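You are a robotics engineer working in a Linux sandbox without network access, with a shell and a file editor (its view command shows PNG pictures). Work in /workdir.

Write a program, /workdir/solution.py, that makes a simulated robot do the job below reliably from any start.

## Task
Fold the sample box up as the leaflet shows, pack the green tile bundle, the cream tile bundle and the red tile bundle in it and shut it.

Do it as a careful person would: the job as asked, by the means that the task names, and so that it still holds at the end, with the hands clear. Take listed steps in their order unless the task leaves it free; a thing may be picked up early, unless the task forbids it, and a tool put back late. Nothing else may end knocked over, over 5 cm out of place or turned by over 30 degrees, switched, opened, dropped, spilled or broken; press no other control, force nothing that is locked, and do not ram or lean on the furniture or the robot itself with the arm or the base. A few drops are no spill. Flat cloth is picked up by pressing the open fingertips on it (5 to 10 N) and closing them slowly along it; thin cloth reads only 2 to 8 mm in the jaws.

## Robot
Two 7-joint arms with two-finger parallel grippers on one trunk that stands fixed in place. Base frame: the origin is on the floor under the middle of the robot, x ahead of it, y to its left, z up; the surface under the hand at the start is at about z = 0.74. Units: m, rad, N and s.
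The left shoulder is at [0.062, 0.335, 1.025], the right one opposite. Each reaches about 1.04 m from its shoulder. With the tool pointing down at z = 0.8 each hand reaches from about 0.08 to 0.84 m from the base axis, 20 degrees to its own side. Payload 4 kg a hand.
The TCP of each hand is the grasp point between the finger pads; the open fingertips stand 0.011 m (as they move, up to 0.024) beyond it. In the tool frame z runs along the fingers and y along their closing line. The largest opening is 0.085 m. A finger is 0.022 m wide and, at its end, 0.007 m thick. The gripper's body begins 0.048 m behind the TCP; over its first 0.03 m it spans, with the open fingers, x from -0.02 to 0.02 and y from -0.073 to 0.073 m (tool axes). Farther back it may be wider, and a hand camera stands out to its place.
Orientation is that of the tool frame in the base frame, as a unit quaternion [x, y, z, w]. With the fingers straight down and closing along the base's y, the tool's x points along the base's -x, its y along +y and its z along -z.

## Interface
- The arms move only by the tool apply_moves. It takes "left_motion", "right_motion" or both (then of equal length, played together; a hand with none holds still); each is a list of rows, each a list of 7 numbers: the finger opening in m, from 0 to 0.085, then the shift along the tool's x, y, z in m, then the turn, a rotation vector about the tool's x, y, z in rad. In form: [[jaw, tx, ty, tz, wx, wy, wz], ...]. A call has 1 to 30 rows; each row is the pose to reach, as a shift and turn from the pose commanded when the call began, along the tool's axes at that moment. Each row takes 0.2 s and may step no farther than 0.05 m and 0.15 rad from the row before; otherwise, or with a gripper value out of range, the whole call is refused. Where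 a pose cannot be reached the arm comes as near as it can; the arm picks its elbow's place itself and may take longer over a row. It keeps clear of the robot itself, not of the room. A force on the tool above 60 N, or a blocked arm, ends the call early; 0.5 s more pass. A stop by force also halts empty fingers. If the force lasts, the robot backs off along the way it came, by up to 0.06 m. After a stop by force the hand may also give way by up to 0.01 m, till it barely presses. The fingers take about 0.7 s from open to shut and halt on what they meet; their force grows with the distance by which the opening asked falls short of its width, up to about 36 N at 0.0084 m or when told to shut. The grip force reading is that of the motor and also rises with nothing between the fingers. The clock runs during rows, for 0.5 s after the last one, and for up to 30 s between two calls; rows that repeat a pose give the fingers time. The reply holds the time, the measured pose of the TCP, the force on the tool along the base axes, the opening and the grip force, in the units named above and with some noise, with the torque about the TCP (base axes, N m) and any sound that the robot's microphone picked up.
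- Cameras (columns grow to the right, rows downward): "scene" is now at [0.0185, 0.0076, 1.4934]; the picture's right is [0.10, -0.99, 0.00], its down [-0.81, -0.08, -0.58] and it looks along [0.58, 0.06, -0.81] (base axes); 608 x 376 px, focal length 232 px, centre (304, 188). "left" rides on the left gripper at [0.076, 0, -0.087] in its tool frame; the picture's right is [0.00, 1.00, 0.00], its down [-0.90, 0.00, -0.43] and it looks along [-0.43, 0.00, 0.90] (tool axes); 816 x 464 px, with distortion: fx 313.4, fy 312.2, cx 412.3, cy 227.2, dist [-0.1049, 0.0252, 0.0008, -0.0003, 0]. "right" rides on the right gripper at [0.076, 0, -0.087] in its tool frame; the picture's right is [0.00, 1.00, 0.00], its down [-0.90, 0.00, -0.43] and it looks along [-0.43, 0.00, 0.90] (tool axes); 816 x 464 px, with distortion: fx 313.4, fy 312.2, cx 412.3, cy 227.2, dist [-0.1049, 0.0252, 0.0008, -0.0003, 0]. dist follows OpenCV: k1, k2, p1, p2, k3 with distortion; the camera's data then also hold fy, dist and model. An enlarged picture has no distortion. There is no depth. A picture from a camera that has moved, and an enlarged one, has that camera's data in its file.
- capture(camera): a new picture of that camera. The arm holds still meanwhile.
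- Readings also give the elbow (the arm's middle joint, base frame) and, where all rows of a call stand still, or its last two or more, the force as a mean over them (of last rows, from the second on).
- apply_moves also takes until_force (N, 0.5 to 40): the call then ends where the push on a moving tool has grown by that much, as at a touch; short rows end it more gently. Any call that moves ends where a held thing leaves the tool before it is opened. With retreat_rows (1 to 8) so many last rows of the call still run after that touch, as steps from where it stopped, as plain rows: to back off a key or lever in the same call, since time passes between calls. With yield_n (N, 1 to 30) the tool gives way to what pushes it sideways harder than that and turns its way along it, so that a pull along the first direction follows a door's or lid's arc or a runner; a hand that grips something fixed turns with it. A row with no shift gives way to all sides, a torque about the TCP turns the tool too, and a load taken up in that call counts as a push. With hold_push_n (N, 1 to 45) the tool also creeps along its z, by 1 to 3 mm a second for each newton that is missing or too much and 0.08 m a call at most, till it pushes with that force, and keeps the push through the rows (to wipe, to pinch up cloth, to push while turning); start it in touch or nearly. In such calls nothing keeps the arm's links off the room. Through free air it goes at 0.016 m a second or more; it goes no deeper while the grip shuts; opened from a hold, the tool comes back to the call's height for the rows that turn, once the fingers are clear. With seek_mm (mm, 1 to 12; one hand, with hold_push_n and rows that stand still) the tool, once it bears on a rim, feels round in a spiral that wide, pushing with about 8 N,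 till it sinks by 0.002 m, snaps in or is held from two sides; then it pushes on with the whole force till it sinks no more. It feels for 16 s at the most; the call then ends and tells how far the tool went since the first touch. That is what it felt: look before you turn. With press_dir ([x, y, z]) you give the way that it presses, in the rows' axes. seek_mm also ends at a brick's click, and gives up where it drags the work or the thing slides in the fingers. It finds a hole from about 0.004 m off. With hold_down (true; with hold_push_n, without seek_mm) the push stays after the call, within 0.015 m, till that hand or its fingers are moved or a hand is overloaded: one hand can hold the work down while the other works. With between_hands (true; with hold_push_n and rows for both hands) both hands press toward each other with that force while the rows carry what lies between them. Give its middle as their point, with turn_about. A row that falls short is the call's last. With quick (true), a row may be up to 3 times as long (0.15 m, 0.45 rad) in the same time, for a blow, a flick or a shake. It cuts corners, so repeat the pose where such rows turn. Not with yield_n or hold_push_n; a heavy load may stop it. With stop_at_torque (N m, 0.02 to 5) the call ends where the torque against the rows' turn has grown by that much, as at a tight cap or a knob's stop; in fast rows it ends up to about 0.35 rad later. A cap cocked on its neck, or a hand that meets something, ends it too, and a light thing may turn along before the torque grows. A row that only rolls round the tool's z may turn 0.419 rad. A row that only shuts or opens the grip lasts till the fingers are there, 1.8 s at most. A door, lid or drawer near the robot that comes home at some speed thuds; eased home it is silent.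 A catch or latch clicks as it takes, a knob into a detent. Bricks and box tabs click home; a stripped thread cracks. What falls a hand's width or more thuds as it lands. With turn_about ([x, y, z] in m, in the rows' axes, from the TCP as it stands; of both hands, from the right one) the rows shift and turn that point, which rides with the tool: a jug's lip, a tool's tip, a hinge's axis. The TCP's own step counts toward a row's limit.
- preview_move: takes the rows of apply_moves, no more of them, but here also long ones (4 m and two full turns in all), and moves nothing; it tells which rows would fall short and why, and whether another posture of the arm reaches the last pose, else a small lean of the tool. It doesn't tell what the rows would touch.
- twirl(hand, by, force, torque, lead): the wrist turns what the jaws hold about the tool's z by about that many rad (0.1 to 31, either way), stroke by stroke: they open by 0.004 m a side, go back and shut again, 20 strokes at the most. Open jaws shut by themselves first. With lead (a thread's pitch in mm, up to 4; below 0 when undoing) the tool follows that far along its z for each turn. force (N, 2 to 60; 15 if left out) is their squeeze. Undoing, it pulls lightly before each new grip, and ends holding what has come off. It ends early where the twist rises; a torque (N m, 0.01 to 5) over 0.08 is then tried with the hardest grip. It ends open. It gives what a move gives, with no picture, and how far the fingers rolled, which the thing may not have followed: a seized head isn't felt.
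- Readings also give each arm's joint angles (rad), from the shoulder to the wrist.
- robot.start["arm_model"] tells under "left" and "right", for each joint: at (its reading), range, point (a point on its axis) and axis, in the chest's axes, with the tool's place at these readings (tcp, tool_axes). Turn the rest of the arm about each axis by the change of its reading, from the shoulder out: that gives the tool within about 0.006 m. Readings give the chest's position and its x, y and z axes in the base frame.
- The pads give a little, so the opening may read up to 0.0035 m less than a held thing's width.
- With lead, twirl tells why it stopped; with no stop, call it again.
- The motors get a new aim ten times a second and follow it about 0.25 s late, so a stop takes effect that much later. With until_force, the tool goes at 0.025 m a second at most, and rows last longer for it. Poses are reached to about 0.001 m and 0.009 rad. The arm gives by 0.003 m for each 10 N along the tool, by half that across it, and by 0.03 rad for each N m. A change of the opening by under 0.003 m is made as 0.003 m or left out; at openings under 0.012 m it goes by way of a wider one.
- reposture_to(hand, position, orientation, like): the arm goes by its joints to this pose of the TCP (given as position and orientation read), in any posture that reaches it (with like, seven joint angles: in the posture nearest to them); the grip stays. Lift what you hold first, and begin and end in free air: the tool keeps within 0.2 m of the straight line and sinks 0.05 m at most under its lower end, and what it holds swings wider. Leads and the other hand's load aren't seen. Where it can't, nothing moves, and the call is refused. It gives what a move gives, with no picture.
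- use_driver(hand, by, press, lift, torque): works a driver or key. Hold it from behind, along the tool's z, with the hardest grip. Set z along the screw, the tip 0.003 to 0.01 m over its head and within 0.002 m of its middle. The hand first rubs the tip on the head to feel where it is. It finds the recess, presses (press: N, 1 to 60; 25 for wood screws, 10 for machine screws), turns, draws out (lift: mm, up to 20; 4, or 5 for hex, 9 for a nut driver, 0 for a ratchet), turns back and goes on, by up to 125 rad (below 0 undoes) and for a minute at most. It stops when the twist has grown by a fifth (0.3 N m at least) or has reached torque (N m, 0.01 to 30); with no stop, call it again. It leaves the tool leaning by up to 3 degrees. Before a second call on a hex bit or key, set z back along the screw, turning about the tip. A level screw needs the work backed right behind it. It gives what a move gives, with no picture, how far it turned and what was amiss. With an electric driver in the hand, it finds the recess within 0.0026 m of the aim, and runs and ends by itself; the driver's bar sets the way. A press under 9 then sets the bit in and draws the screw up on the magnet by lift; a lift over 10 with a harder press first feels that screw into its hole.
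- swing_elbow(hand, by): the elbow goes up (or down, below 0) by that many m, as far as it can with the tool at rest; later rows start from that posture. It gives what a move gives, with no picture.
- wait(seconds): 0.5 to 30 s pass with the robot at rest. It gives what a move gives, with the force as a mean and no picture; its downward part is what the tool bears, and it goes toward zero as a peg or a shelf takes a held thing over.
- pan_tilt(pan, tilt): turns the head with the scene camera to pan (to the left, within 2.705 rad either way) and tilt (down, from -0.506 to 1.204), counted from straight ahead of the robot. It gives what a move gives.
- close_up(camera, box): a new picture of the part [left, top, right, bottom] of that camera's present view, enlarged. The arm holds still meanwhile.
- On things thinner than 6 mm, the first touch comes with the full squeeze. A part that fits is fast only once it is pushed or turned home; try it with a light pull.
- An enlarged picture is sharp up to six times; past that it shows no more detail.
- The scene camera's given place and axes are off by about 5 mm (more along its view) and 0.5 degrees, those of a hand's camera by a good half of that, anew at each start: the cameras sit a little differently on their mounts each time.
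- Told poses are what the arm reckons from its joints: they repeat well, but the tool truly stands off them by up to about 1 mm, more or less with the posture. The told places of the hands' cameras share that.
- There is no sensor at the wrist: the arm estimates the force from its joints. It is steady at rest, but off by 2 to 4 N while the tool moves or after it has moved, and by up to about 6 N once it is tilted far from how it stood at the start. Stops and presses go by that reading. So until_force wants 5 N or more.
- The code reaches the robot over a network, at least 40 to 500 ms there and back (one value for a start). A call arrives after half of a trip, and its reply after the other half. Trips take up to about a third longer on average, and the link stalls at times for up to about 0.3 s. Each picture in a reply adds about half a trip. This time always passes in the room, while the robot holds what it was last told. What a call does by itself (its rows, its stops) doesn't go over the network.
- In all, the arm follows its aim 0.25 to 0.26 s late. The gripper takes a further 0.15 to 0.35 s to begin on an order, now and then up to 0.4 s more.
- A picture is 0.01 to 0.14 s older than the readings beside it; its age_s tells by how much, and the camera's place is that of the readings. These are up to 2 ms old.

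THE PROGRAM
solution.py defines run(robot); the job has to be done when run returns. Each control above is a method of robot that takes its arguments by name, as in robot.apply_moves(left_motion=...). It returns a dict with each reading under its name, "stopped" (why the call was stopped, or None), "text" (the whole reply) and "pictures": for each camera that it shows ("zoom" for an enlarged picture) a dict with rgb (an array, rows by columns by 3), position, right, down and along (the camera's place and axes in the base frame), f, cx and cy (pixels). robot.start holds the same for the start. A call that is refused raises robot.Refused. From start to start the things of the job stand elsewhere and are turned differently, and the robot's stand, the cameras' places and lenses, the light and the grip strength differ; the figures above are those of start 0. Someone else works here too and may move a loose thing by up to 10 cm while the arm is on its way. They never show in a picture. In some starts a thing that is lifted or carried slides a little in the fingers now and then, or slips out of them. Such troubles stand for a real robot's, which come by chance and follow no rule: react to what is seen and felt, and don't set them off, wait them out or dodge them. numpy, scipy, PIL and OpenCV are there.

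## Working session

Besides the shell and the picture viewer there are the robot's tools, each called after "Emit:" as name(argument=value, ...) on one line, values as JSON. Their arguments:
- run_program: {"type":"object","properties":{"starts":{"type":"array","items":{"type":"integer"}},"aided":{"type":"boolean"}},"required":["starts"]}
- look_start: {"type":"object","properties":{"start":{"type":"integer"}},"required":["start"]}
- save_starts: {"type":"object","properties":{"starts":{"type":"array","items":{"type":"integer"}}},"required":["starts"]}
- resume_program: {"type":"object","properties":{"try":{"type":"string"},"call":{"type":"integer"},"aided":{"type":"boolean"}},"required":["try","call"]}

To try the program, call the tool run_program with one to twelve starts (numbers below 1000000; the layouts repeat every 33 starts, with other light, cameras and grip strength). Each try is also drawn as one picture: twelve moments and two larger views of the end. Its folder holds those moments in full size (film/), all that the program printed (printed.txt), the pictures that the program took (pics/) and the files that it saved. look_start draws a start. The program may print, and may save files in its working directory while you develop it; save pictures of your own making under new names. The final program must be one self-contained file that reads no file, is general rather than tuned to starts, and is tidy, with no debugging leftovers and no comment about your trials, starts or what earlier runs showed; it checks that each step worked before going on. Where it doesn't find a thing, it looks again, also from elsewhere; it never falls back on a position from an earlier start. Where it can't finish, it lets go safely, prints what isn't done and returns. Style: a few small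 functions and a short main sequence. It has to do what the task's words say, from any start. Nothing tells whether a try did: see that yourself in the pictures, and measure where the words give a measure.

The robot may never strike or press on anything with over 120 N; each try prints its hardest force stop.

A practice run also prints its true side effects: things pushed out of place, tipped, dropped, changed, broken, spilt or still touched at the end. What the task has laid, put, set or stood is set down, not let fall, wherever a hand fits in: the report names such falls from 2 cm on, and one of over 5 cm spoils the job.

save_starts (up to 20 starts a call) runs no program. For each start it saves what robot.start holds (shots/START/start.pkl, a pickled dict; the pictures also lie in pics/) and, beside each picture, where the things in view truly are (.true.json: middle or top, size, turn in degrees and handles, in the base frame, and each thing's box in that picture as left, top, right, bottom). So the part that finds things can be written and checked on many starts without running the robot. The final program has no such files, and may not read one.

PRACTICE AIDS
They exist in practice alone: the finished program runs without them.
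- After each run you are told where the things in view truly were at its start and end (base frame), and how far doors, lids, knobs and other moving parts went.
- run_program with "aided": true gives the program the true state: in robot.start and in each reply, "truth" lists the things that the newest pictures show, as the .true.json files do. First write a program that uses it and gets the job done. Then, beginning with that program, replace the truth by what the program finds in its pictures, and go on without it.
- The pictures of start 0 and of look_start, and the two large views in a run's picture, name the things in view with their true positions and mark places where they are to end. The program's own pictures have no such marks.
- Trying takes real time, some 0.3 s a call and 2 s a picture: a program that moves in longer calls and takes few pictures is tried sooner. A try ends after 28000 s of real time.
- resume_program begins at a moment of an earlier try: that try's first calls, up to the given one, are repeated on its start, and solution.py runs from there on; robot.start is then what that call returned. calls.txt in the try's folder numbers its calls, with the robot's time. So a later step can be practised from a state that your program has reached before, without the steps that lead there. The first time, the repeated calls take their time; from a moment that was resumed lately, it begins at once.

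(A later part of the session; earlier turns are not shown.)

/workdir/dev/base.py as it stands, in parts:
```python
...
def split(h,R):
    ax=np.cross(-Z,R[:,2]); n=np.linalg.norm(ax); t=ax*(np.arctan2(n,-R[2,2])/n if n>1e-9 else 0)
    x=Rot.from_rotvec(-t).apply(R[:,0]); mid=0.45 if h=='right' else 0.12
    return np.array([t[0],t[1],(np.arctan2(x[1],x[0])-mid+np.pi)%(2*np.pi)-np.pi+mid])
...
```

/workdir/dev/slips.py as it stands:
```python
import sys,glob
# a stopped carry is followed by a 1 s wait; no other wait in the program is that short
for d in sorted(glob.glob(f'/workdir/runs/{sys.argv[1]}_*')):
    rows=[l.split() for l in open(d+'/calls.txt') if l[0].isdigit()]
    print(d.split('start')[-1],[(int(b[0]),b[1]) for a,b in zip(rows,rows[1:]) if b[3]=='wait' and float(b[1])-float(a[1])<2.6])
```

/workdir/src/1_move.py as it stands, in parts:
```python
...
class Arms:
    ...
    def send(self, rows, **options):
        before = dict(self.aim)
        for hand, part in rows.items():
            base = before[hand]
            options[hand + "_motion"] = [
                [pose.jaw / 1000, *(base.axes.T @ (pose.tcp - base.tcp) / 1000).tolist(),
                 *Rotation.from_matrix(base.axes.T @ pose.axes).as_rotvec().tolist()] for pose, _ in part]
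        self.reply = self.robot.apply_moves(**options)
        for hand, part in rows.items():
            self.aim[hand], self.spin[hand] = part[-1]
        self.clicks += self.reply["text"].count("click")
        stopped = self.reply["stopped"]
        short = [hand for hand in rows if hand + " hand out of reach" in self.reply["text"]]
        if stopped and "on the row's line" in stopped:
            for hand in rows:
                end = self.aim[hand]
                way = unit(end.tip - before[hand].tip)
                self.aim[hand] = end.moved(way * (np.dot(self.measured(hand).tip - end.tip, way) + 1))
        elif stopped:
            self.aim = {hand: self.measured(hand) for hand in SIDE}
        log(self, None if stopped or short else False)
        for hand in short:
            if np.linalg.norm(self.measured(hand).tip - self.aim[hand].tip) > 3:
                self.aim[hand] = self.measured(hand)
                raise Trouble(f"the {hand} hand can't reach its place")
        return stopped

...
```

View /workdir/dev/after.png

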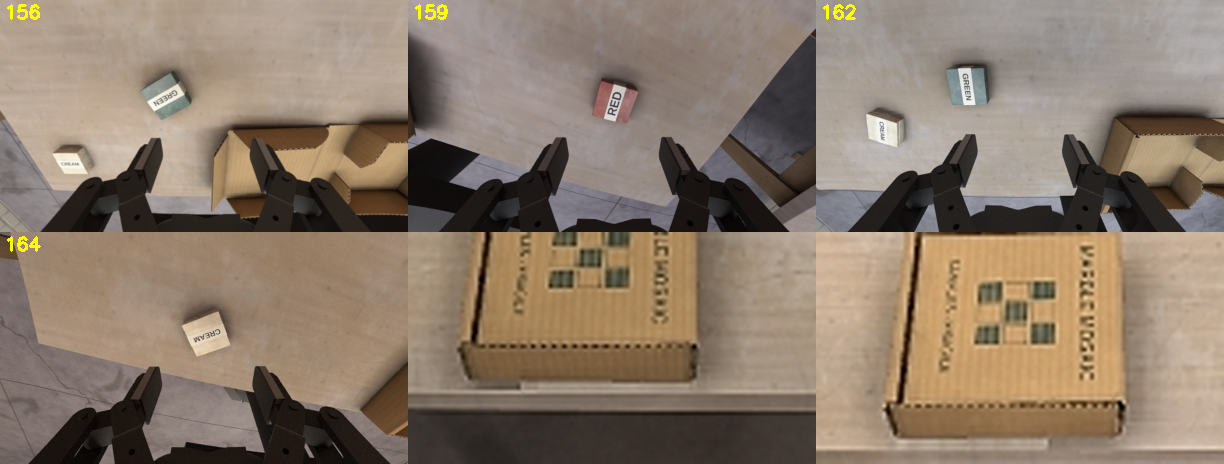

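Emit:
run_program(starts=[223,196,198,167,179,182,184,185,193,169,172,180])

```text
start 223: the program ran to its end; ended at 653 s after 291 calls; force stops 0; side effects: none; picture: runs/080_start223/film.png
truly, at the start (base frame, m): sample box middle [0.61, 0.013, 0.741], turned -160.0 degrees; green tile bundle middle [0.67, 0.279, 0.749], turned -53.0 degrees; sample box inside top [0.611, 0.012, 0.743], turned -160.0 degrees; cream tile bundle middle [0.554, 0.417, 0.749], turned -36.0 degrees; red tile bundle middle [0.503, -0.413, 0.749], turned 114.0 degrees; sample box right back ear middle [0.548, -0.128, 0.741], turned to 0.0 degrees (shut 90.0, open 0.0); sample box inner wall middle [0.552, 0.173, 0.741], turned to -0.0 degrees (shut 90.0, open 0.0); sample box right side middle [0.509, -0.024, 0.741], turned to -0.0 degrees (shut 90.0, open 0.0); sample box wall top middle [0.562, 0.146, 0.741], turned to -0.0 degrees (shut 90.0, open 0.0); sample box back wall middle [0.649, -0.092, 0.741], turned to -0.0 degrees (shut 90.0, open 0.0); sample box right lid wing middle [0.595, -0.229, 0.741], turned to 0.0 degrees (shut 90.0, open 0.0); sample box front wall middle [0.571, 0.119, 0.741], turned to -0.0 degrees (shut 90.0, open 0.0); sample box right front ear middle [0.471, 0.082, 0.741], turned to -0.0 degrees (shut 90.0, open 0.0); sample box lid middle [0.685, -0.193, 0.741], turned to 0.0 degrees (shut 90.0, open 0.0); sample box left front ear middle [0.672, 0.156, 0.741], turned to -0.0 degrees (shut 90.0, open 0.0); sample box left back ear middle [0.749, -0.055, 0.741], turned to 0.0 degrees (shut 90.0, open 0.0)
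truly, at the end (base frame, m): sample box middle [0.471, 0.07, 0.741], turned -180.0 degrees; green tile bundle middle [0.649, 0.253, 0.764], turned -43.0 degrees; sample box inside top [0.471, 0.069, 0.743], turned -180.0 degrees; cream tile bundle middle [0.627, 0.423, 0.749], turned -36.0 degrees; red tile bundle middle [0.497, -0.499, 0.749], turned 114.0 degrees; sample box left front ear middle [0.523, 0.154, 0.767], turned to 89.6 degrees (shut 90.0, open 0.0); sample box wall top middle [0.471, 0.154, 0.793], turned to 90.0 degrees (shut 90.0, open 0.0); sample box front wall middle [0.471, 0.157, 0.767], turned to 89.4 degrees (shut 90.0, open 0.0); sample box inner wall middle [0.471, 0.15, 0.767], turned to 89.2 degrees (shut 90.0, open 0.0); sample box left side middle [0.552, 0.07, 0.767], turned to 89.6 degrees (shut 90.0, open 0.0); sample box left back ear middle [0.524, -0.015, 0.767], turned to 86.3 degrees (shut 90.0, open 0.0); sample box right side middle [0.389, 0.07, 0.767], turned to 89.8 degrees (shut 90.0, open 0.0); sample box right back ear middle [0.418, -0.015, 0.767], turned to 85.8 degrees (shut 90.0, open 0.0)
truly, parts that move: sample box right back ear turns from 90 (shut) to 0 (open) degrees: 0 at the start, -43 to 145.1 on the way, 85.8 at the end; sample box inner wall turns from 90 (shut) to 0 (open) degrees: -0 at the start, -0 to 107.3 on the way, 89.2 at the end; sample box right side turns from 90 (shut) to 0 (open) degrees: -0 at the start, -0.5 to 150.4 on the way, 89.8 at the end; sample box wall top turns from 90 (shut) to 0 (open) degrees: -0 at the start, -0 to 98.2 on the way, 90 at the end; sample box back wall turns from 90 (shut) to 0 (open) degrees: -0 at the start, -1.8 to 34.5 on the way, 3.7 at the end; sample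 box right lid wing turns from 90 (shut) to 0 (open) degrees: 0 at the start, -0.4 to 160.6 on the way, 96.2 at the end; sample box front wall turns from 90 (shut) to 0 (open) degrees: -0 at the start, -0 to 90.5 on the way, 89.4 at the end; sample box right front ear turns from 90 (shut) to 0 (open) degrees: -0 at the start, -43.1 to 145.3 on the way, 89.6 at the end
Stopped because the green tile bundle could not be moved. Not done: packing the tile bundles, shutting the lid.

start 196: the program ran to its end; ended at 747 s after 311 calls; force stops 0; side effects: none; picture: runs/080_start196/film.png
truly, at the start (base frame, m): sample box middle [0.683, 0.217, 0.741], turned 166.0 degrees; green tile bundle middle [0.722, 0.506, 0.749], turned 153.0 degrees; sample box inside top [0.682, 0.216, 0.743], turned 166.0 degrees; cream tile bundle middle [0.819, 0.421, 0.749], turned 20.0 degrees; red tile bundle middle [0.915, -0.237, 0.749], turned 180.0 degrees; sample box right front ear middle [0.606, 0.352, 0.741], turned to -0.0 degrees (shut 90.0, open 0.0); sample box right lid wing middle [0.535, 0.025, 0.741], turned to 0.0 degrees (shut 90.0, open 0.0); sample box right side middle [0.579, 0.243, 0.741], turned to -0.0 degrees (shut 90.0, open 0.0); sample box inner wall middle [0.723, 0.382, 0.741], turned to -0.0 degrees (shut 90.0, open 0.0); sample box wall top middle [0.717, 0.354, 0.741], turned to -0.0 degrees (shut 90.0, open 0.0); sample box lid flap middle [0.605, -0.095, 0.741], turned to 0.0 degrees (shut 90.0, open 0.0); sample box front wall middle [0.71, 0.326, 0.741], turned to -0.0 degrees (shut 90.0, open 0.0); sample box right back ear middle [0.552, 0.135, 0.741], turned to 0.0 degrees (shut 90.0, open 0.0); sample box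 lid middle [0.63, 0.004, 0.741], turned to 0.0 degrees (shut 90.0, open 0.0); sample box back wall middle [0.656, 0.108, 0.741], turned to -0.0 degrees (shut 90.0, open 0.0)
truly, at the end (base frame, m): sample box middle [0.621, 0.07, 0.741], turned 180.0 degrees; green tile bundle middle [0.652, 0.092, 0.752], turned -180.0 degrees; sample box inside top [0.621, 0.068, 0.743], turned 180.0 degrees; cream tile bundle middle [0.591, 0.092, 0.752], turned 0.0 degrees
truly, parts that move: sample box right front ear turns from 90 (shut) to 0 (open) degrees: -0 at the start, -27 to 145.3 on the way, 89.6 at the end; sample box right lid wing turns from 90 (shut) to 0 (open) degrees: 0 at the start, 0 to 158.7 on the way, 94.4 at the end; sample box right side turns from 90 (shut) to 0 (open) degrees: -0 at the start, -0.1 to 145.9 on the way, 90.8 at the end; sample box inner wall turns from 90 (shut) to 0 (open) degrees: -0 at the start, -0 to 107.5 on the way, 93.5 at the end; sample box wall top turns from 90 (shut) to 0 (open) degrees: -0 at the start, -0 to 98.2 on the way, 85.7 at the end; sample box lid flap turns from 90 (shut) to 0 (open) degrees: 0 at the start, -0.3 to 99.8 on the way, 86.2 at the end; sample box front wall turns from 90 (shut) to 0 (open) degrees: -0 at the start, -0 to 90.7 on the way, 89.5 at the end; sample box right back ear turns from 90 (shut) to 0 (open) degrees: 0 at the start, -26.9 to 146.4 on the way, 89.5 at the end
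The box is folded, packed and shut.

start 198: the program ran to its end; ended at 678 s after 235 calls; force stops 0; side effects: none; picture: runs/080_start198/film.png
truly, at the start (base frame, m): sample box middle [0.551, 0.044, 0.741], turned 148.0 degrees; green tile bundle middle [0.548, 0.461, 0.749], turned -99.0 degrees; sample box inside top [0.55, 0.042, 0.743], turned 148.0 degrees; cream tile bundle middle [0.664, 0.295, 0.749], turned 109.0 degrees; red tile bundle middle [0.703, -0.345, 0.749], turned -168.0 degrees; sample box left lid wing middle [0.516, -0.196, 0.741], turned to 0.0 degrees (shut 90.0, open 0.0); sample box lid middle [0.436, -0.143, 0.741], turned to 0.0 degrees (shut 90.0, open 0.0); sample box left back ear middle [0.583, -0.107, 0.741], turned to 0.0 degrees (shut 90.0, open 0.0); sample box back wall middle [0.492, -0.052, 0.741], turned to -0.0 degrees (shut 90.0, open 0.0); sample box lid flap middle [0.382, -0.23, 0.741], turned to 0.0 degrees (shut 90.0, open 0.0); sample box right lid wing middle [0.352, -0.095, 0.741], turned to 0.0 degrees (shut 90.0, open 0.0); sample box right front ear middle [0.519, 0.196, 0.741], turned to -0.0 degrees (shut 90.0, open 0.0); sample box left side middle [0.642, -0.012, 0.741], turned to -0.0 degrees (shut 90.0, open 0.0); sample box right back ear middle [0.401, 0.005, 0.741], turned to 0.0 degrees (shut 90.0, open 0.0); sample box right side middle [0.459, 0.1, 0.741], turned to -0.0 degrees (shut 90.0, open 0.0); sample box wall top middle [0.625, 0.164, 0.741], turned to -0.0 degrees (shut 90.0, open 0.0)
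truly, at the end (base frame, m): sample box middle [0.419, 0.071, 0.741], turned -180.0 degrees; green tile bundle middle [0.45, 0.093, 0.752], turned -90.0 degrees; sample box inside top [0.419, 0.069, 0.743], turned -180.0 degrees; cream tile bundle middle [0.389, 0.092, 0.752], turned 90.0 degrees
truly, parts that move: sample box left lid wing turns from 90 (shut) to 0 (open) degrees: 0 at the start, -0.1 to 159 on the way, 94.6 at the end; sample box lid turns from 90 (shut) to 0 (open) degrees: 0 at the start, -2.2 to 94.5 on the way, 94.5 at the end; sample box left back ear turns from 90 (shut) to 0 (open) degrees: 0 at the start, -37.1 to 144.8 on the way, 89.5 at the end; sample box back wall turns from 90 (shut) to 0 (open) degrees: -0 at the start, -1.7 to 90.5 on the way, 87.7 at the end; sample box lid flap turns from 90 (shut) to 0 (open) degrees: 0 at the start, 0 to 103 on the way, 85.3 at the end; sample box right lid wing turns from 90 (shut) to 0 (open) degrees: 0 at the start, -0.1 to 161.2 on the way, 96 at the end; sample box right front ear turns from 90 (shut) to 0 (open) degrees: -0 at the start, -38.1 to 147.4 on the way, 89.6 at the end; sample box left side turns from 90 (shut) to 0 (open) degrees: -0 at the start, -0 to 149.2 on the way, 89.7 at the end
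The box is folded, packed and shut.

start 167: the program ran to its end; ended at 774 s after 273 calls; force stops 0; side effects: none; picture: runs/080_start167/film.png
truly, at the start (base frame, m): sample box middle [0.612, 0.021, 0.741], turned 45.0 degrees; green tile bundle middle [0.724, 0.412, 0.749], turned -120.0 degrees; sample box inside top [0.61, 0.023, 0.743], turned 45.0 degrees; cream tile bundle middle [0.886, 0.205, 0.749], turned -5.0 degrees; red tile bundle middle [0.734, -0.358, 0.749], turned -16.0 degrees; sample box right lid wing middle [0.524, 0.248, 0.741], turned to 0.0 degrees (shut 90.0, open 0.0); sample box lid middle [0.457, 0.177, 0.741], turned to -0.0 degrees (shut 90.0, open 0.0); sample box lid flap middle [0.385, 0.25, 0.741], turned to -0.0 degrees (shut 90.0, open 0.0); sample box right back ear middle [0.609, 0.176, 0.741], turned to 0.0 degrees (shut 90.0, open 0.0); sample box left front ear middle [0.615, -0.134, 0.741], turned to -0.0 degrees (shut 90.0, open 0.0); sample box left side middle [0.535, -0.054, 0.741], turned to 0.0 degrees (shut 90.0, open 0.0); sample box back wall middle [0.533, 0.101, 0.741], turned to -0.0 degrees (shut 90.0, open 0.0); sample box left lid wing middle [0.386, 0.111, 0.741], turned to 0.0 degrees (shut 90.0, open 0.0); sample box left back ear middle [0.457, 0.026, 0.741], turned to 0.0 degrees (shut 90.0, open 0.0); sample box front wall middle [0.691, -0.058, 0.741], turned to -0.0 degrees (shut 90.0, open 0.0); sample box wall top middle [0.711, -0.079, 0.741], turned to -0.0 degrees (shut 90.0, open 0.0)
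truly, at the end (base frame, m): sample box middle [0.52, -0.071, 0.741], turned 0.0 degrees; green tile bundle middle [0.543, -0.093, 0.752], turned -180.0 degrees; sample box inside top [0.52, -0.069, 0.743], turned 0.0 degrees; cream tile bundle middle [0.483, -0.093, 0.752], turned 0.0 degrees
truly, parts that move: sample box right lid wing turns from 90 (shut) to 0 (open) degrees: 0 at the start, 0 to 158.4 on the way, 94.2 at the end; sample box lid turns from 90 (shut) to 0 (open) degrees: -0 at the start, -2.2 to 93.3 on the way, 93.3 at the end; sample box lid flap turns from 90 (shut) to 0 (open) degrees: -0 at the start, -0 to 100.1 on the way, 86.4 at the end; sample box right back ear turns from 90 (shut) to 0 (open) degrees: 0 at the start, -26.3 to 145.7 on the way, 89.4 at the end; sample box left front ear turns from 90 (shut) to 0 (open) degrees: -0 at the start, -27.9 to 145.9 on the way, 89.6 at the end; sample box left side turns from 90 (shut) to 0 (open) degrees: 0 at the start, 0 to 146.4 on the way, 89.4 at the end; sample box back wall turns from 90 (shut) to 0 (open) degrees: -0 at the start, -1.7 to 90.5 on the way, 87.6 at the end; sample box left lid wing turns from 90 (shut) to 0 (open) degrees: 0 at the start, -0.1 to 160.2 on the way, 94.5 at the end
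The box is folded, packed and shut.

start 179: the program ran to its end; ended at 746 s after 282 calls; force stops 0; side effects: none; picture: runs/080_start179/film.png
truly, at the start (base frame, m): sample box middle [0.573, -0.029, 0.741], turned -28.0 degrees; green tile bundle middle [0.454, 0.295, 0.749], turned 160.0 degrees; sample box inside top [0.574, -0.028, 0.743], turned -28.0 degrees; cream tile bundle middle [0.651, 0.347, 0.749], turned -151.0 degrees; red tile bundle middle [0.467, -0.336, 0.749], turned 108.0 degrees; sample box left lid wing middle [0.591, 0.213, 0.741], turned to 0.0 degrees (shut 90.0, open 0.0); sample box left back ear middle [0.531, 0.12, 0.741], turned to 0.0 degrees (shut 90.0, open 0.0); sample box left front ear middle [0.426, -0.079, 0.741], turned to -0.0 degrees (shut 90.0, open 0.0); sample box wall top middle [0.507, -0.154, 0.741], turned to -0.0 degrees (shut 90.0, open 0.0); sample box front wall middle [0.52, -0.128, 0.741], turned to -0.0 degrees (shut 90.0, open 0.0); sample box inner wall middle [0.494, -0.179, 0.741], turned to -0.0 degrees (shut 90.0, open 0.0); sample box left side middle [0.478, 0.021, 0.741], turned to -0.0 degrees (shut 90.0, open 0.0); sample box lid middle [0.675, 0.165, 0.741], turned to 0.0 degrees (shut 90.0, open 0.0); sample box back wall middle [0.625, 0.07, 0.741], turned to -0.0 degrees (shut 90.0, open 0.0); sample box right front ear middle [0.615, -0.179, 0.741], turned to -0.0 degrees (shut 90.0, open 0.0); sample box lid flap middle [0.723, 0.255, 0.741], turned to 0.0 degrees (shut 90.0, open 0.0)
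truly, at the end (base frame, m): sample box middle [0.478, -0.072, 0.741], turned 0.0 degrees; green tile bundle middle [0.512, -0.094, 0.752], turned 180.0 degrees; sample box inside top [0.478, -0.07, 0.743], turned 0.0 degrees; cream tile bundle middle [0.454, -0.095, 0.752], turned 180.0 degrees; red tile bundle middle [0.479, -0.032, 0.752], turned 180.0 degrees
truly, parts that move: sample box left lid wing turns from 90 (shut) to 0 (open) degrees: 0 at the start, 0 to 159.5 on the way, 94.7 at the end; sample box left back ear turns from 90 (shut) to 0 (open) degrees: 0 at the start, -39.1 to 146.8 on the way, 89.5 at the end; sample box left front ear turns from 90 (shut) to 0 (open) degrees: -0 at the start, -39.2 to 148.7 on the way, 89.6 at the end; sample box wall top turns from 90 (shut) to 0 (open) degrees: -0 at the start, -0 to 98.1 on the way, 92.3 at the end; sample box front wall turns from 90 (shut) to 0 (open) degrees: -0 at the start, -0 to 90.5 on the way, 89.5 at the end; sample box inner wall turns from 90 (shut) to 0 (open) degrees: -0 at the start, -0 to 107.4 on the way, 86.9 at the end; sample box left side turns from 90 (shut) to 0 (open) degrees: -0 at the start, -0.1 to 149.4 on the way, 89.6 at the end; sample box lid turns from 90 (shut) to 0 (open) degrees: 0 at the start, -2.1 to 94.5 on the way, 94.5 at the end
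The box is folded, packed and shut.

start 182: the program ran to its end; ended at 718 s after 287 calls; force stops 0; side effects: none; picture: runs/080_start182/film.png
truly, at the start (base frame, m): sample box middle [0.54, 0.127, 0.741], turned -173.0 degrees; green tile bundle middle [0.548, 0.365, 0.749], turned -149.0 degrees; sample box inside top [0.54, 0.125, 0.743], turned -173.0 degrees; cream tile bundle middle [0.645, 0.355, 0.749], turned 58.0 degrees; red tile bundle middle [0.424, -0.441, 0.749], turned -126.0 degrees; sample box lid middle [0.567, -0.091, 0.741], turned to 0.0 degrees (shut 90.0, open 0.0); sample box right lid wing middle [0.472, -0.106, 0.741], turned to 0.0 degrees (shut 90.0, open 0.0); sample box lid flap middle [0.58, -0.192, 0.741], turned to 0.0 degrees (shut 90.0, open 0.0); sample box left lid wing middle [0.664, -0.082, 0.741], turned to 0.0 degrees (shut 90.0, open 0.0); sample box back wall middle [0.554, 0.015, 0.741], turned to -0.0 degrees (shut 90.0, open 0.0); sample box right back ear middle [0.448, 0.003, 0.741], turned to 0.0 degrees (shut 90.0, open 0.0); sample box inner wall middle [0.518, 0.295, 0.741], turned to -0.0 degrees (shut 90.0, open 0.0); sample box wall top middle [0.522, 0.267, 0.741], turned to -0.0 degrees (shut 90.0, open 0.0); sample box left back ear middle [0.66, 0.029, 0.741], turned to 0.0 degrees (shut 90.0, open 0.0); sample box front wall middle [0.526, 0.238, 0.741], turned to -0.0 degrees (shut 90.0, open 0.0); sample box left front ear middle [0.632, 0.252, 0.741], turned to -0.0 degrees (shut 90.0, open 0.0)
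truly, at the end (base frame, m): sample box middle [0.421, 0.071, 0.741], turned -180.0 degrees; green tile bundle middle [0.455, 0.093, 0.752], turned -180.0 degrees; sample box inside top [0.421, 0.069, 0.743], turned -180.0 degrees; cream tile bundle middle [0.393, 0.093, 0.752], turned 91.0 degrees
truly, parts that move: sample box lid turns from 90 (shut) to 0 (open) degrees: 0 at the start, -1.7 to 94.5 on the way, 94.5 at the end; sample box right lid wing turns from 90 (shut) to 0 (open) degrees: 0 at the start, -0.4 to 161.1 on the way, 96.2 at the end; sample box lid flap turns from 90 (shut) to 0 (open) degrees: 0 at the start, 0 to 100.2 on the way, 85.2 at the end; sample box left lid wing turns from 90 (shut) to 0 (open) degrees: 0 at the start, 0 to 157.6 on the way, 94.1 at the end; sample box back wall turns from 90 (shut) to 0 (open) degrees: -0 at the start, -0 to 90.5 on the way, 87.7 at the end; sample box right back ear turns from 90 (shut) to 0 (open) degrees: 0 at the start, -29.3 to 144.1 on the way, 89.5 at the end; sample box inner wall turns from 90 (shut) to 0 (open) degrees: -0 at the start, -0 to 108.9 on the way, 86.9 at the end; sample box wall top turns from 90 (shut) to 0 (open) degrees: -0 at the start, -0 to 98.1 on the way, 92.3 at the end
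The box is folded, packed and shut.

start 184: the program ran to its end; ended at 666 s after 259 calls; force stops 0; side effects: none; picture: runs/080_start184/film.png
truly, at the start (base frame, m): sample box middle [0.52, -0.004, 0.741], turned 169.0 degrees; green tile bundle middle [0.467, 0.259, 0.749], turned -129.0 degrees; sample box inside top [0.52, -0.005, 0.743], turned 169.0 degrees; cream tile bundle middle [0.558, 0.342, 0.749], turned 95.0 degrees; red tile bundle middle [0.404, -0.498, 0.749], turned 159.0 degrees; sample box inner wall middle [0.554, 0.163, 0.741], turned to -0.0 degrees (shut 90.0, open 0.0); sample box wall top middle [0.548, 0.135, 0.741], turned to -0.0 degrees (shut 90.0, open 0.0); sample box front wall middle [0.543, 0.106, 0.741], turned to -0.0 degrees (shut 90.0, open 0.0); sample box right front ear middle [0.438, 0.128, 0.741], turned to -0.0 degrees (shut 90.0, open 0.0); sample box left front ear middle [0.647, 0.085, 0.741], turned to -0.0 degrees (shut 90.0, open 0.0); sample box right side middle [0.415, 0.018, 0.741], turned to -0.0 degrees (shut 90.0, open 0.0); sample box right lid wing middle [0.381, -0.203, 0.741], turned to 0.0 degrees (shut 90.0, open 0.0); sample box lid middle [0.477, -0.219, 0.741], turned to 0.0 degrees (shut 90.0, open 0.0); sample box left side middle [0.625, -0.025, 0.741], turned to -0.0 degrees (shut 90.0, open 0.0); sample box right back ear middle [0.393, -0.092, 0.741], turned to 0.0 degrees (shut 90.0, open 0.0); sample box back wall middle [0.498, -0.114, 0.741], turned to -0.0 degrees (shut 90.0, open 0.0)
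truly, at the end (base frame, m): sample box middle [0.426, 0.07, 0.741], turned 180.0 degrees; green tile bundle middle [0.458, 0.089, 0.752], turned -90.0 degrees; sample box inside top [0.426, 0.068, 0.743], turned 180.0 degrees; cream tile bundle middle [0.398, 0.089, 0.752], turned 90.0 degrees
truly, parts that move: sample box inner wall turns from 90 (shut) to 0 (open) degrees: -0 at the start, -0 to 108.7 on the way, 88.2 at the end; sample box wall top turns from 90 (shut) to 0 (open) degrees: -0 at the start, -0.1 to 98.3 on the way, 91 at the end; sample box front wall turns from 90 (shut) to 0 (open) degrees: -0 at the start, -0 to 90.5 on the way, 89.4 at the end; sample box right front ear turns from 90 (shut) to 0 (open) degrees: -0 at the start, -29.1 to 150.6 on the way, 89.6 at the end; sample box left front ear turns from 90 (shut) to 0 (open) degrees: -0 at the start, -28.4 to 145.8 on the way, 89.6 at the end; sample box right side turns from 90 (shut) to 0 (open) degrees: -0 at the start, -0.1 to 147.1 on the way, 89.6 at the end; sample box right lid wing turns from 90 (shut) to 0 (open) degrees: 0 at the start, -0.2 to 162.3 on the way, 96.9 at the end; sample box lid turns from 90 (shut) to 0 (open) degrees: 0 at the start, -2.9 to 93.6 on the way, 93.6 at the end
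The box is folded, packed and shut.

start 185: the program ran to its end; ended at 262 s after 124 calls; force stops 1, the hardest at 66 N; side effects: none; picture: runs/080_start185/film.png
truly, at the start (base frame, m): sample box middle [0.596, -0.074, 0.741], turned 146.0 degrees; green tile bundle middle [0.669, 0.221, 0.749], turned 24.0 degrees; sample box inside top [0.595, -0.076, 0.743], turned 146.0 degrees; cream tile bundle middle [0.52, 0.178, 0.749], turned 11.0 degrees; red tile bundle middle [0.662, -0.466, 0.749], turned -61.0 degrees; sample box lid middle [0.474, -0.257, 0.741], turned to -0.0 degrees (shut 90.0, open 0.0); sample box lid flap middle [0.418, -0.342, 0.741], turned to 0.0 degrees (shut 90.0, open 0.0); sample box left lid wing middle [0.553, -0.313, 0.741], turned to 0.0 degrees (shut 90.0, open 0.0); sample box right lid wing middle [0.392, -0.206, 0.741], turned to 0.0 degrees (shut 90.0, open 0.0); sample box back wall middle [0.534, -0.168, 0.741], turned to -0.0 degrees (shut 90.0, open 0.0); sample box right front ear middle [0.569, 0.079, 0.741], turned to -0.0 degrees (shut 90.0, open 0.0); sample box left back ear middle [0.623, -0.227, 0.741], turned to 0.0 degrees (shut 90.0, open 0.0); sample box right side middle [0.507, -0.015, 0.741], turned to 0.0 degrees (shut 90.0, open 0.0); sample box right back ear middle [0.445, -0.108, 0.741], turned to 0.0 degrees (shut 90.0, open 0.0); sample box front wall middle [0.658, 0.019, 0.741], turned to -0.0 degrees (shut 90.0, open 0.0); sample box wall top middle [0.674, 0.043, 0.741], turned to -0.0 degrees (shut 90.0, open 0.0)
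truly, at the end (base frame, m): sample box middle [0.529, 0.071, 0.741], turned -179.0 degrees; green tile bundle middle [0.679, 0.291, 0.749], turned 24.0 degrees; sample box inside top [0.529, 0.069, 0.743], turned -179.0 degrees; cream tile bundle middle [0.65, 0.395, 0.749], turned 12.0 degrees; red tile bundle middle [0.662, -0.466, 0.749], turned -61.0 degrees; sample box right front ear middle [0.465, 0.156, 0.775], turned to 86.0 degrees (shut 90.0, open 0.0); sample box right side middle [0.439, 0.07, 0.766], turned to 70.5 degrees (shut 90.0, open 0.0); sample box right back ear middle [0.434, -0.041, 0.763], turned to -12.4 degrees (shut 90.0, open 0.0); sample box inner wall middle [0.527, 0.241, 0.742], turned to 0.1 degrees (shut 90.0, open 0.0); sample box wall top middle [0.527, 0.212, 0.742], turned to -0.2 degrees (shut 90.0, open 0.0); sample box left front ear middle [0.581, 0.156, 0.768], turned to 87.2 degrees (shut 90.0, open 0.0); sample box front wall middle [0.527, 0.183, 0.742], turned to 0.0 degrees (shut 90.0, open 0.0); sample box back wall middle [0.53, -0.041, 0.742], turned to 0.2 degrees (shut 90.0, open 0.0); sample box left side middle [0.611, 0.072, 0.767], turned to 87.2 degrees (shut 90.0, open 0.0); sample box left back ear middle [0.619, -0.039, 0.767], turned to -13.0 degrees (shut 90.0, open 0.0); sample box right lid wing middle [0.435, -0.153, 0.742], turned to 0.0 degrees (shut 90.0, open 0.0)
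truly, parts that move: sample box lid turns from 90 (shut) to 0 (open) degrees: -0 at the start, -0.3 to -0 on the way, -0.2 at the end; sample box lid flap turns from 90 (shut) to 0 (open) degrees: 0 at the start, 0 to 0.3 on the way, 0.3 at the end; sample box left lid wing turns from 90 (shut) to 0 (open) degrees: 0 at the start, 0 to 1.3 on the way, 1.3 at the end; sample box right lid wing turns from 90 (shut) to 0 (open) degrees: 0 at the start, 0 to 0 on the way, 0 at the end; sample box back wall turns from 90 (shut) to 0 (open) degrees: -0 at the start, -0.1 to 13.3 on the way, 0.2 at the end; sample box right front ear turns from 90 (shut) to 0 (open) degrees: -0 at the start, -27.9 to 146.3 on the way, 86 at the end; sample box left back ear turns from 90 (shut) to 0 (open) degrees: 0 at the start, -27.9 to 0.2 on the way, -13 at the end; sample box right side turns from 90 (shut) to 0 (open) degrees: 0 at the start, 0 to 146.8 on the way, 70.5 at the end
Stopped because a hand was stopped: stopped in row 11 (right hand): the force on the tool passed its limit at 66 N (the readings are from after the stop); the commanded pose is now the measured one. Not done: folding the box, packing the tile bundles, shutting the lid.

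start 193: the program ran to its end; ended at 663 s after 270 calls; force stops 0; side effects: none; picture: runs/080_start193/film.png
truly, at the start (base frame, m): sample box middle [0.536, -0.075, 0.741], turned -26.0 degrees; green tile bundle middle [0.453, 0.371, 0.749], turned 170.0 degrees; sample box inside top [0.537, -0.074, 0.743], turned -26.0 degrees; cream tile bundle middle [0.605, 0.429, 0.749], turned -114.0 degrees; red tile bundle middle [0.451, -0.377, 0.749], turned -44.0 degrees; sample box left lid wing middle [0.547, 0.167, 0.741], turned to 0.0 degrees (shut 90.0, open 0.0); sample box left front ear middle [0.391, -0.13, 0.741], turned to -0.0 degrees (shut 90.0, open 0.0); sample box front wall middle [0.487, -0.176, 0.741], turned to -0.0 degrees (shut 90.0, open 0.0); sample box left side middle [0.44, -0.029, 0.741], turned to -0.0 degrees (shut 90.0, open 0.0); sample box wall top middle [0.475, -0.202, 0.741], turned to -0.0 degrees (shut 90.0, open 0.0); sample box inner wall middle [0.462, -0.228, 0.741], turned to -0.0 degrees (shut 90.0, open 0.0); sample box left back ear middle [0.489, 0.072, 0.741], turned to 0.0 degrees (shut 90.0, open 0.0); sample box lid middle [0.632, 0.122, 0.741], turned to 0.0 degrees (shut 90.0, open 0.0); sample box lid flap middle [0.677, 0.214, 0.741], turned to 0.0 degrees (shut 90.0, open 0.0); sample box right front ear middle [0.583, -0.223, 0.741], turned to -0.0 degrees (shut 90.0, open 0.0); sample box right side middle [0.633, -0.122, 0.741], turned to -0.0 degrees (shut 90.0, open 0.0)
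truly, at the end (base frame, m): sample box middle [0.416, -0.07, 0.741], turned 0.0 degrees; green tile bundle middle [0.446, -0.092, 0.752], turned -180.0 degrees; sample box inside top [0.416, -0.069, 0.743], turned 0.0 degrees; cream tile bundle middle [0.385, -0.092, 0.752], turned -90.0 degrees
truly, parts that move: sample box left lid wing turns from 90 (shut) to 0 (open) degrees: 0 at the start, -0.1 to 157.7 on the way, 94.1 at the end; sample box left front ear turns from 90 (shut) to 0 (open) degrees: -0 at the start, -32.8 to 147.8 on the way, 89.6 at the end; sample box front wall turns from 90 (shut) to 0 (open) degrees: -0 at the start, -0 to 90.6 on the way, 89.4 at the end; sample box left side turns from 90 (shut) to 0 (open) degrees: -0 at the start, -0.3 to 147.9 on the way, 89.6 at the end; sample box wall top turns from 90 (shut) to 0 (open) degrees: -0 at the start, -0.3 to 98.2 on the way, 88.2 at the end; sample box inner wall turns from 90 (shut) to 0 (open) degrees: -0 at the start, -0 to 108.6 on the way, 91 at the end; sample box left back ear turns from 90 (shut) to 0 (open) degrees: 0 at the start, -32.8 to 146.5 on the way, 89.4 at the end; sample box lid turns from 90 (shut) to 0 (open) degrees: 0 at the start, -2.3 to 94.2 on the way, 94.2 at the end
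The box is folded, packed and shut.

start 169: the program ran to its end; ended at 633 s after 256 calls; force stops 0; side effects: none; picture: runs/080_start169/film.png
truly, at the start (base frame, m): sample box middle [0.542, 0.135, 0.741], turned 170.0 degrees; green tile bundle middle [0.569, 0.418, 0.749], turned 132.0 degrees; sample box inside top [0.541, 0.133, 0.743], turned 170.0 degrees; cream tile bundle middle [0.633, 0.523, 0.749], turned 109.0 degrees; red tile bundle middle [0.621, -0.32, 0.749], turned -107.0 degrees; sample box lid middle [0.503, -0.081, 0.741], turned to 0.0 degrees (shut 90.0, open 0.0); sample box left lid wing middle [0.598, -0.101, 0.741], turned to 0.0 degrees (shut 90.0, open 0.0); sample box lid flap middle [0.486, -0.182, 0.741], turned to 0.0 degrees (shut 90.0, open 0.0); sample box back wall middle [0.522, 0.025, 0.741], turned to -0.0 degrees (shut 90.0, open 0.0); sample box right lid wing middle [0.407, -0.067, 0.741], turned to 0.0 degrees (shut 90.0, open 0.0); sample box left back ear middle [0.628, 0.006, 0.741], turned to 0.0 degrees (shut 90.0, open 0.0); sample box right back ear middle [0.417, 0.044, 0.741], turned to 0.0 degrees (shut 90.0, open 0.0); sample box left side middle [0.647, 0.116, 0.741], turned to -0.0 degrees (shut 90.0, open 0.0); sample box right front ear middle [0.456, 0.265, 0.741], turned to -0.0 degrees (shut 90.0, open 0.0); sample box inner wall middle [0.571, 0.302, 0.741], turned to -0.0 degrees (shut 90.0, open 0.0); sample box wall top middle [0.566, 0.274, 0.741], turned to -0.0 degrees (shut 90.0, open 0.0)
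truly, at the end (base frame, m): sample box middle [0.467, 0.072, 0.741], turned 180.0 degrees; green tile bundle middle [0.5, 0.092, 0.752], turned 90.0 degrees; sample box inside top [0.467, 0.07, 0.743], turned 180.0 degrees; cream tile bundle middle [0.439, 0.092, 0.752], turned 90.0 degrees
truly, parts that move: sample box lid turns from 90 (shut) to 0 (open) degrees: 0 at the start, -2.1 to 94.6 on the way, 94.6 at the end; sample box left lid wing turns from 90 (shut) to 0 (open) degrees: 0 at the start, -0.1 to 158.5 on the way, 94.4 at the end; sample box lid flap turns from 90 (shut) to 0 (open) degrees: 0 at the start, 0 to 101.9 on the way, 85.1 at the end; sample box back wall turns from 90 (shut) to 0 (open) degrees: -0 at the start, -1.7 to 90.5 on the way, 87.7 at the end; sample box right lid wing turns from 90 (shut) to 0 (open) degrees: 0 at the start, 0 to 160.8 on the way, 94.7 at the end; sample box left back ear turns from 90 (shut) to 0 (open) degrees: 0 at the start, -27.9 to 145.5 on the way, 89.5 at the end; sample box right back ear turns from 90 (shut) to 0 (open) degrees: 0 at the start, -29.3 to 147.2 on the way, 89.5 at the end; sample box left side turns from 90 (shut) to 0 (open) degrees: -0 at the start, -0 to 146.8 on the way, 89.5 at the end
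The box is folded, packed and shut.

start 172: the program ran to its end; ended at 656 s after 256 calls; force stops 0; side effects: none; picture: runs/080_start172/film.png
truly, at the start (base frame, m): sample box middle [0.57, 0.118, 0.741], turned 177.0 degrees; green tile bundle middle [0.436, 0.445, 0.749], turned -169.0 degrees; sample box inside top [0.57, 0.116, 0.743], turned 177.0 degrees; cream tile bundle middle [0.699, 0.339, 0.749], turned 15.0 degrees; red tile bundle middle [0.713, -0.296, 0.749], turned 161.0 degrees; sample box lid middle [0.558, -0.101, 0.741], turned to 0.0 degrees (shut 90.0, open 0.0); sample box lid flap middle [0.552, -0.204, 0.741], turned to 0.0 degrees (shut 90.0, open 0.0); sample box right lid wing middle [0.461, -0.099, 0.741], turned to 0.0 degrees (shut 90.0, open 0.0); sample box left lid wing middle [0.654, -0.11, 0.741], turned to 0.0 degrees (shut 90.0, open 0.0); sample box back wall middle [0.564, 0.006, 0.741], turned to -0.0 degrees (shut 90.0, open 0.0); sample box right back ear middle [0.457, 0.012, 0.741], turned to 0.0 degrees (shut 90.0, open 0.0); sample box left back ear middle [0.671, 0.0, 0.741], turned to 0.0 degrees (shut 90.0, open 0.0); sample box inner wall middle [0.579, 0.287, 0.741], turned to -0.0 degrees (shut 90.0, open 0.0); sample box right front ear middle [0.469, 0.236, 0.741], turned to -0.0 degrees (shut 90.0, open 0.0); sample box wall top middle [0.578, 0.259, 0.741], turned to -0.0 degrees (shut 90.0, open 0.0); sample box front wall middle [0.576, 0.23, 0.741], turned to -0.0 degrees (shut 90.0, open 0.0)
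truly, at the end (base frame, m): sample box middle [0.475, 0.071, 0.741], turned 180.0 degrees; green tile bundle middle [0.507, 0.092, 0.752], turned -180.0 degrees; sample box inside top [0.475, 0.07, 0.743], turned 180.0 degrees; cream tile bundle middle [0.448, 0.092, 0.752], turned 0.0 degrees
truly, parts that move: sample box lid turns from 90 (shut) to 0 (open) degrees: 0 at the start, -1.9 to 94.2 on the way, 94.2 at the end; sample box lid flap turns from 90 (shut) to 0 (open) degrees: 0 at the start, 0 to 103.9 on the way, 85.5 at the end; sample box right lid wing turns from 90 (shut) to 0 (open) degrees: 0 at the start, 0 to 159.8 on the way, 94.6 at the end; sample box left lid wing turns from 90 (shut) to 0 (open) degrees: 0 at the start, 0 to 158.9 on the way, 94.4 at the end; sample box back wall turns from 90 (shut) to 0 (open) degrees: -0 at the start, -1.7 to 90.5 on the way, 87.7 at the end; sample box right back ear turns from 90 (shut) to 0 (open) degrees: 0 at the start, -28.2 to 145 on the way, 89.5 at the end; sample box left back ear turns from 90 (shut) to 0 (open) degrees: 0 at the start, -27.9 to 144.8 on the way, 89.5 at the end; sample box inner wall turns from 90 (shut) to 0 (open) degrees: -0 at the start, -0 to 107.6 on the way, 86.8 at the end
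The box is folded, packed and shut.

start 180: the program ran to its end; ended at 680 s after 260 calls; force stops 0; side effects: none; picture: runs/080_start180/film.png
truly, at the start (base frame, m): sample box middle [0.543, -0.088, 0.741], turned 150.0 degrees; green tile bundle middle [0.507, 0.207, 0.749], turned -96.0 degrees; sample box inside top [0.542, -0.09, 0.743], turned 150.0 degrees; cream tile bundle middle [0.588, 0.288, 0.749], turned -66.0 degrees; red tile bundle middle [0.598, -0.533, 0.749], turned 40.0 degrees; sample box left lid wing middle [0.515, -0.33, 0.741], turned to 0.0 degrees (shut 90.0, open 0.0); sample box left back ear middle [0.58, -0.239, 0.741], turned to 0.0 degrees (shut 90.0, open 0.0); sample box lid middle [0.433, -0.278, 0.741], turned to 0.0 degrees (shut 90.0, open 0.0); sample box lid flap middle [0.382, -0.367, 0.741], turned to 0.0 degrees (shut 90.0, open 0.0); sample box back wall middle [0.487, -0.186, 0.741], turned to -0.0 degrees (shut 90.0, open 0.0); sample box right lid wing middle [0.348, -0.233, 0.741], turned to 0.0 degrees (shut 90.0, open 0.0); sample box left side middle [0.636, -0.142, 0.741], turned to -0.0 degrees (shut 90.0, open 0.0); sample box right front ear middle [0.507, 0.063, 0.741], turned to -0.0 degrees (shut 90.0, open 0.0); sample box right back ear middle [0.394, -0.132, 0.741], turned to 0.0 degrees (shut 90.0, open 0.0); sample box right side middle [0.45, -0.035, 0.741], turned to -0.0 degrees (shut 90.0, open 0.0); sample box inner wall middle [0.628, 0.058, 0.741], turned to -0.0 degrees (shut 90.0, open 0.0)
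truly, at the end (base frame, m): sample box middle [0.419, 0.071, 0.741], turned -180.0 degrees; green tile bundle middle [0.447, 0.092, 0.752], turned -89.0 degrees; sample box inside top [0.419, 0.07, 0.743], turned -180.0 degrees; cream tile bundle middle [0.387, 0.092, 0.752], turned -89.0 degrees
truly, parts that move: sample box left lid wing turns from 90 (shut) to 0 (open) degrees: 0 at the start, -0.1 to 158.7 on the way, 94.3 at the end; sample box left back ear turns from 90 (shut) to 0 (open) degrees: 0 at the start, -27.9 to 143.3 on the way, 89.5 at the end; sample box lid turns from 90 (shut) to 0 (open) degrees: 0 at the start, -2.7 to 94.2 on the way, 94.2 at the end; sample box lid flap turns from 90 (shut) to 0 (open) degrees: 0 at the start, 0 to 100.8 on the way, 85.5 at the end; sample box back wall turns from 90 (shut) to 0 (open) degrees: -0 at the start, -0 to 90.5 on the way, 87.7 at the end; sample box right lid wing turns from 90 (shut) to 0 (open) degrees: 0 at the start, 0 to 160 on the way, 95.1 at the end; sample box left side turns from 90 (shut) to 0 (open) degrees: -0 at the start, -0 to 146.8 on the way, 89.7 at the end; sample box right front ear turns from 90 (shut) to 0 (open) degrees: -0 at the start, -38.5 to 147.1 on the way, 89.6 at the end
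The box is folded, packed and shut.
```

```bash
cd /workdir && python dev/slips.py 080; sed -n '195,240p' runs/080_start223/calls.txt | tr '\n' ';' | sed 's/apply_moves/m/g'; echo; ls runs/080_start223/pics | grep png | tail -22 | tr '\n' ' '; echo; tail -14 runs/080_start185/calls.txt | tr '\n' ';'; python - <<'E'
import cv2,numpy as np,glob
p=[f for f in sorted(glob.glob('runs/080_start223/pics/*.png'))]
k=[i for i,f in enumerate(p) if 'scene' in f]
print([f.split('/')[-1] for f in p if 'scene' in f])
p=[f for f in p if int(f.split('/')[-1][:3])>200][:8]
ims=[]
for f in p:
    im=cv2.imread(f); 
    im=cv2.resize(im[60:330,230:590] if 'scene' not in f else im[80:230,150:350],(320,240)); cv2.putText(im,f.split('/')[-1][:-4],(5,20),0,0.6,(0,255,255),2); ims.append(im)
cv2.imwrite('dev/m223.png',np.vstack([np.hstack(ims[i:i+4]) for i in (0,4)]))
E
```

```text
167 []
169 []
172 []
179 []
180 []
182 [(236, '581.6')]
184 []
185 []
193 []
196 [(11, '19.9')]
198 []
223 []
195 471.3 s m;196 483.9 s wait;197 486.5 s m;198 487.5 s m;199 489.9 s m;200 496.1 s m;201 508.7 s wait;202 511.3 s m;203 512.4 s m;204 514.5 s m;205 515.8 s m;206 520.4 s m;207 520.5 s capture;208 524.8 s m;209 524.9 s capture;210 528.1 s m;211 528.2 s capture;212 532.2 s m;213 532.3 s capture;214 536.3 s m;215 536.4 s capture;216 537.6 s m;217 537.7 s capture;218 539.8 s m;219 541.4 s m;220 543.6 s m;221 545.8 s m;222 546.8 s m;223 546.9 s capture;224 548.4 s m;225 550.0 s m;226 552.2 s m;227 554.4 s m;228 555.5 s m;229 555.6 s capture;230 557.1 s m;231 558.8 s m;232 561.0 s m;233 563.0 s m;234 564.0 s m;235 564.1 s capture;236 565.7 s m;237 567.3 s m;238 569.9 s m;239 572.1 s m;240 573.1 s m;
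049_right.png 058_left.png 059_right.png 068_left.png 069_right.png 248_scene.png 250_left.png 252_left.png 254_scene.png 256_left.png 258_left.png 264_left.png 270_left.png 277_left.png 283_left.png 289_left.png 295_left.png 302_left.png 308_left.png 314_left.png 321_left.png 327_left.png 
111 227.4 s apply_moves;112 231.3 s apply_moves;113 241.9 s wait;114 243.4 s apply_moves;115 244.4 s apply_moves;116 246.5 s apply_moves;117 247.5 s apply_moves;118 249.8 s apply_moves;119 251.3 s apply_moves;120 254.3 s apply_moves;121 256.6 s apply_moves;122 258.4 s apply_moves;123 260.5 s apply_moves;124 262.3 s apply_moves;['000_scene.png', '005_scene.png', '036_scene.png', '248_scene.png', '254_scene.png']
```

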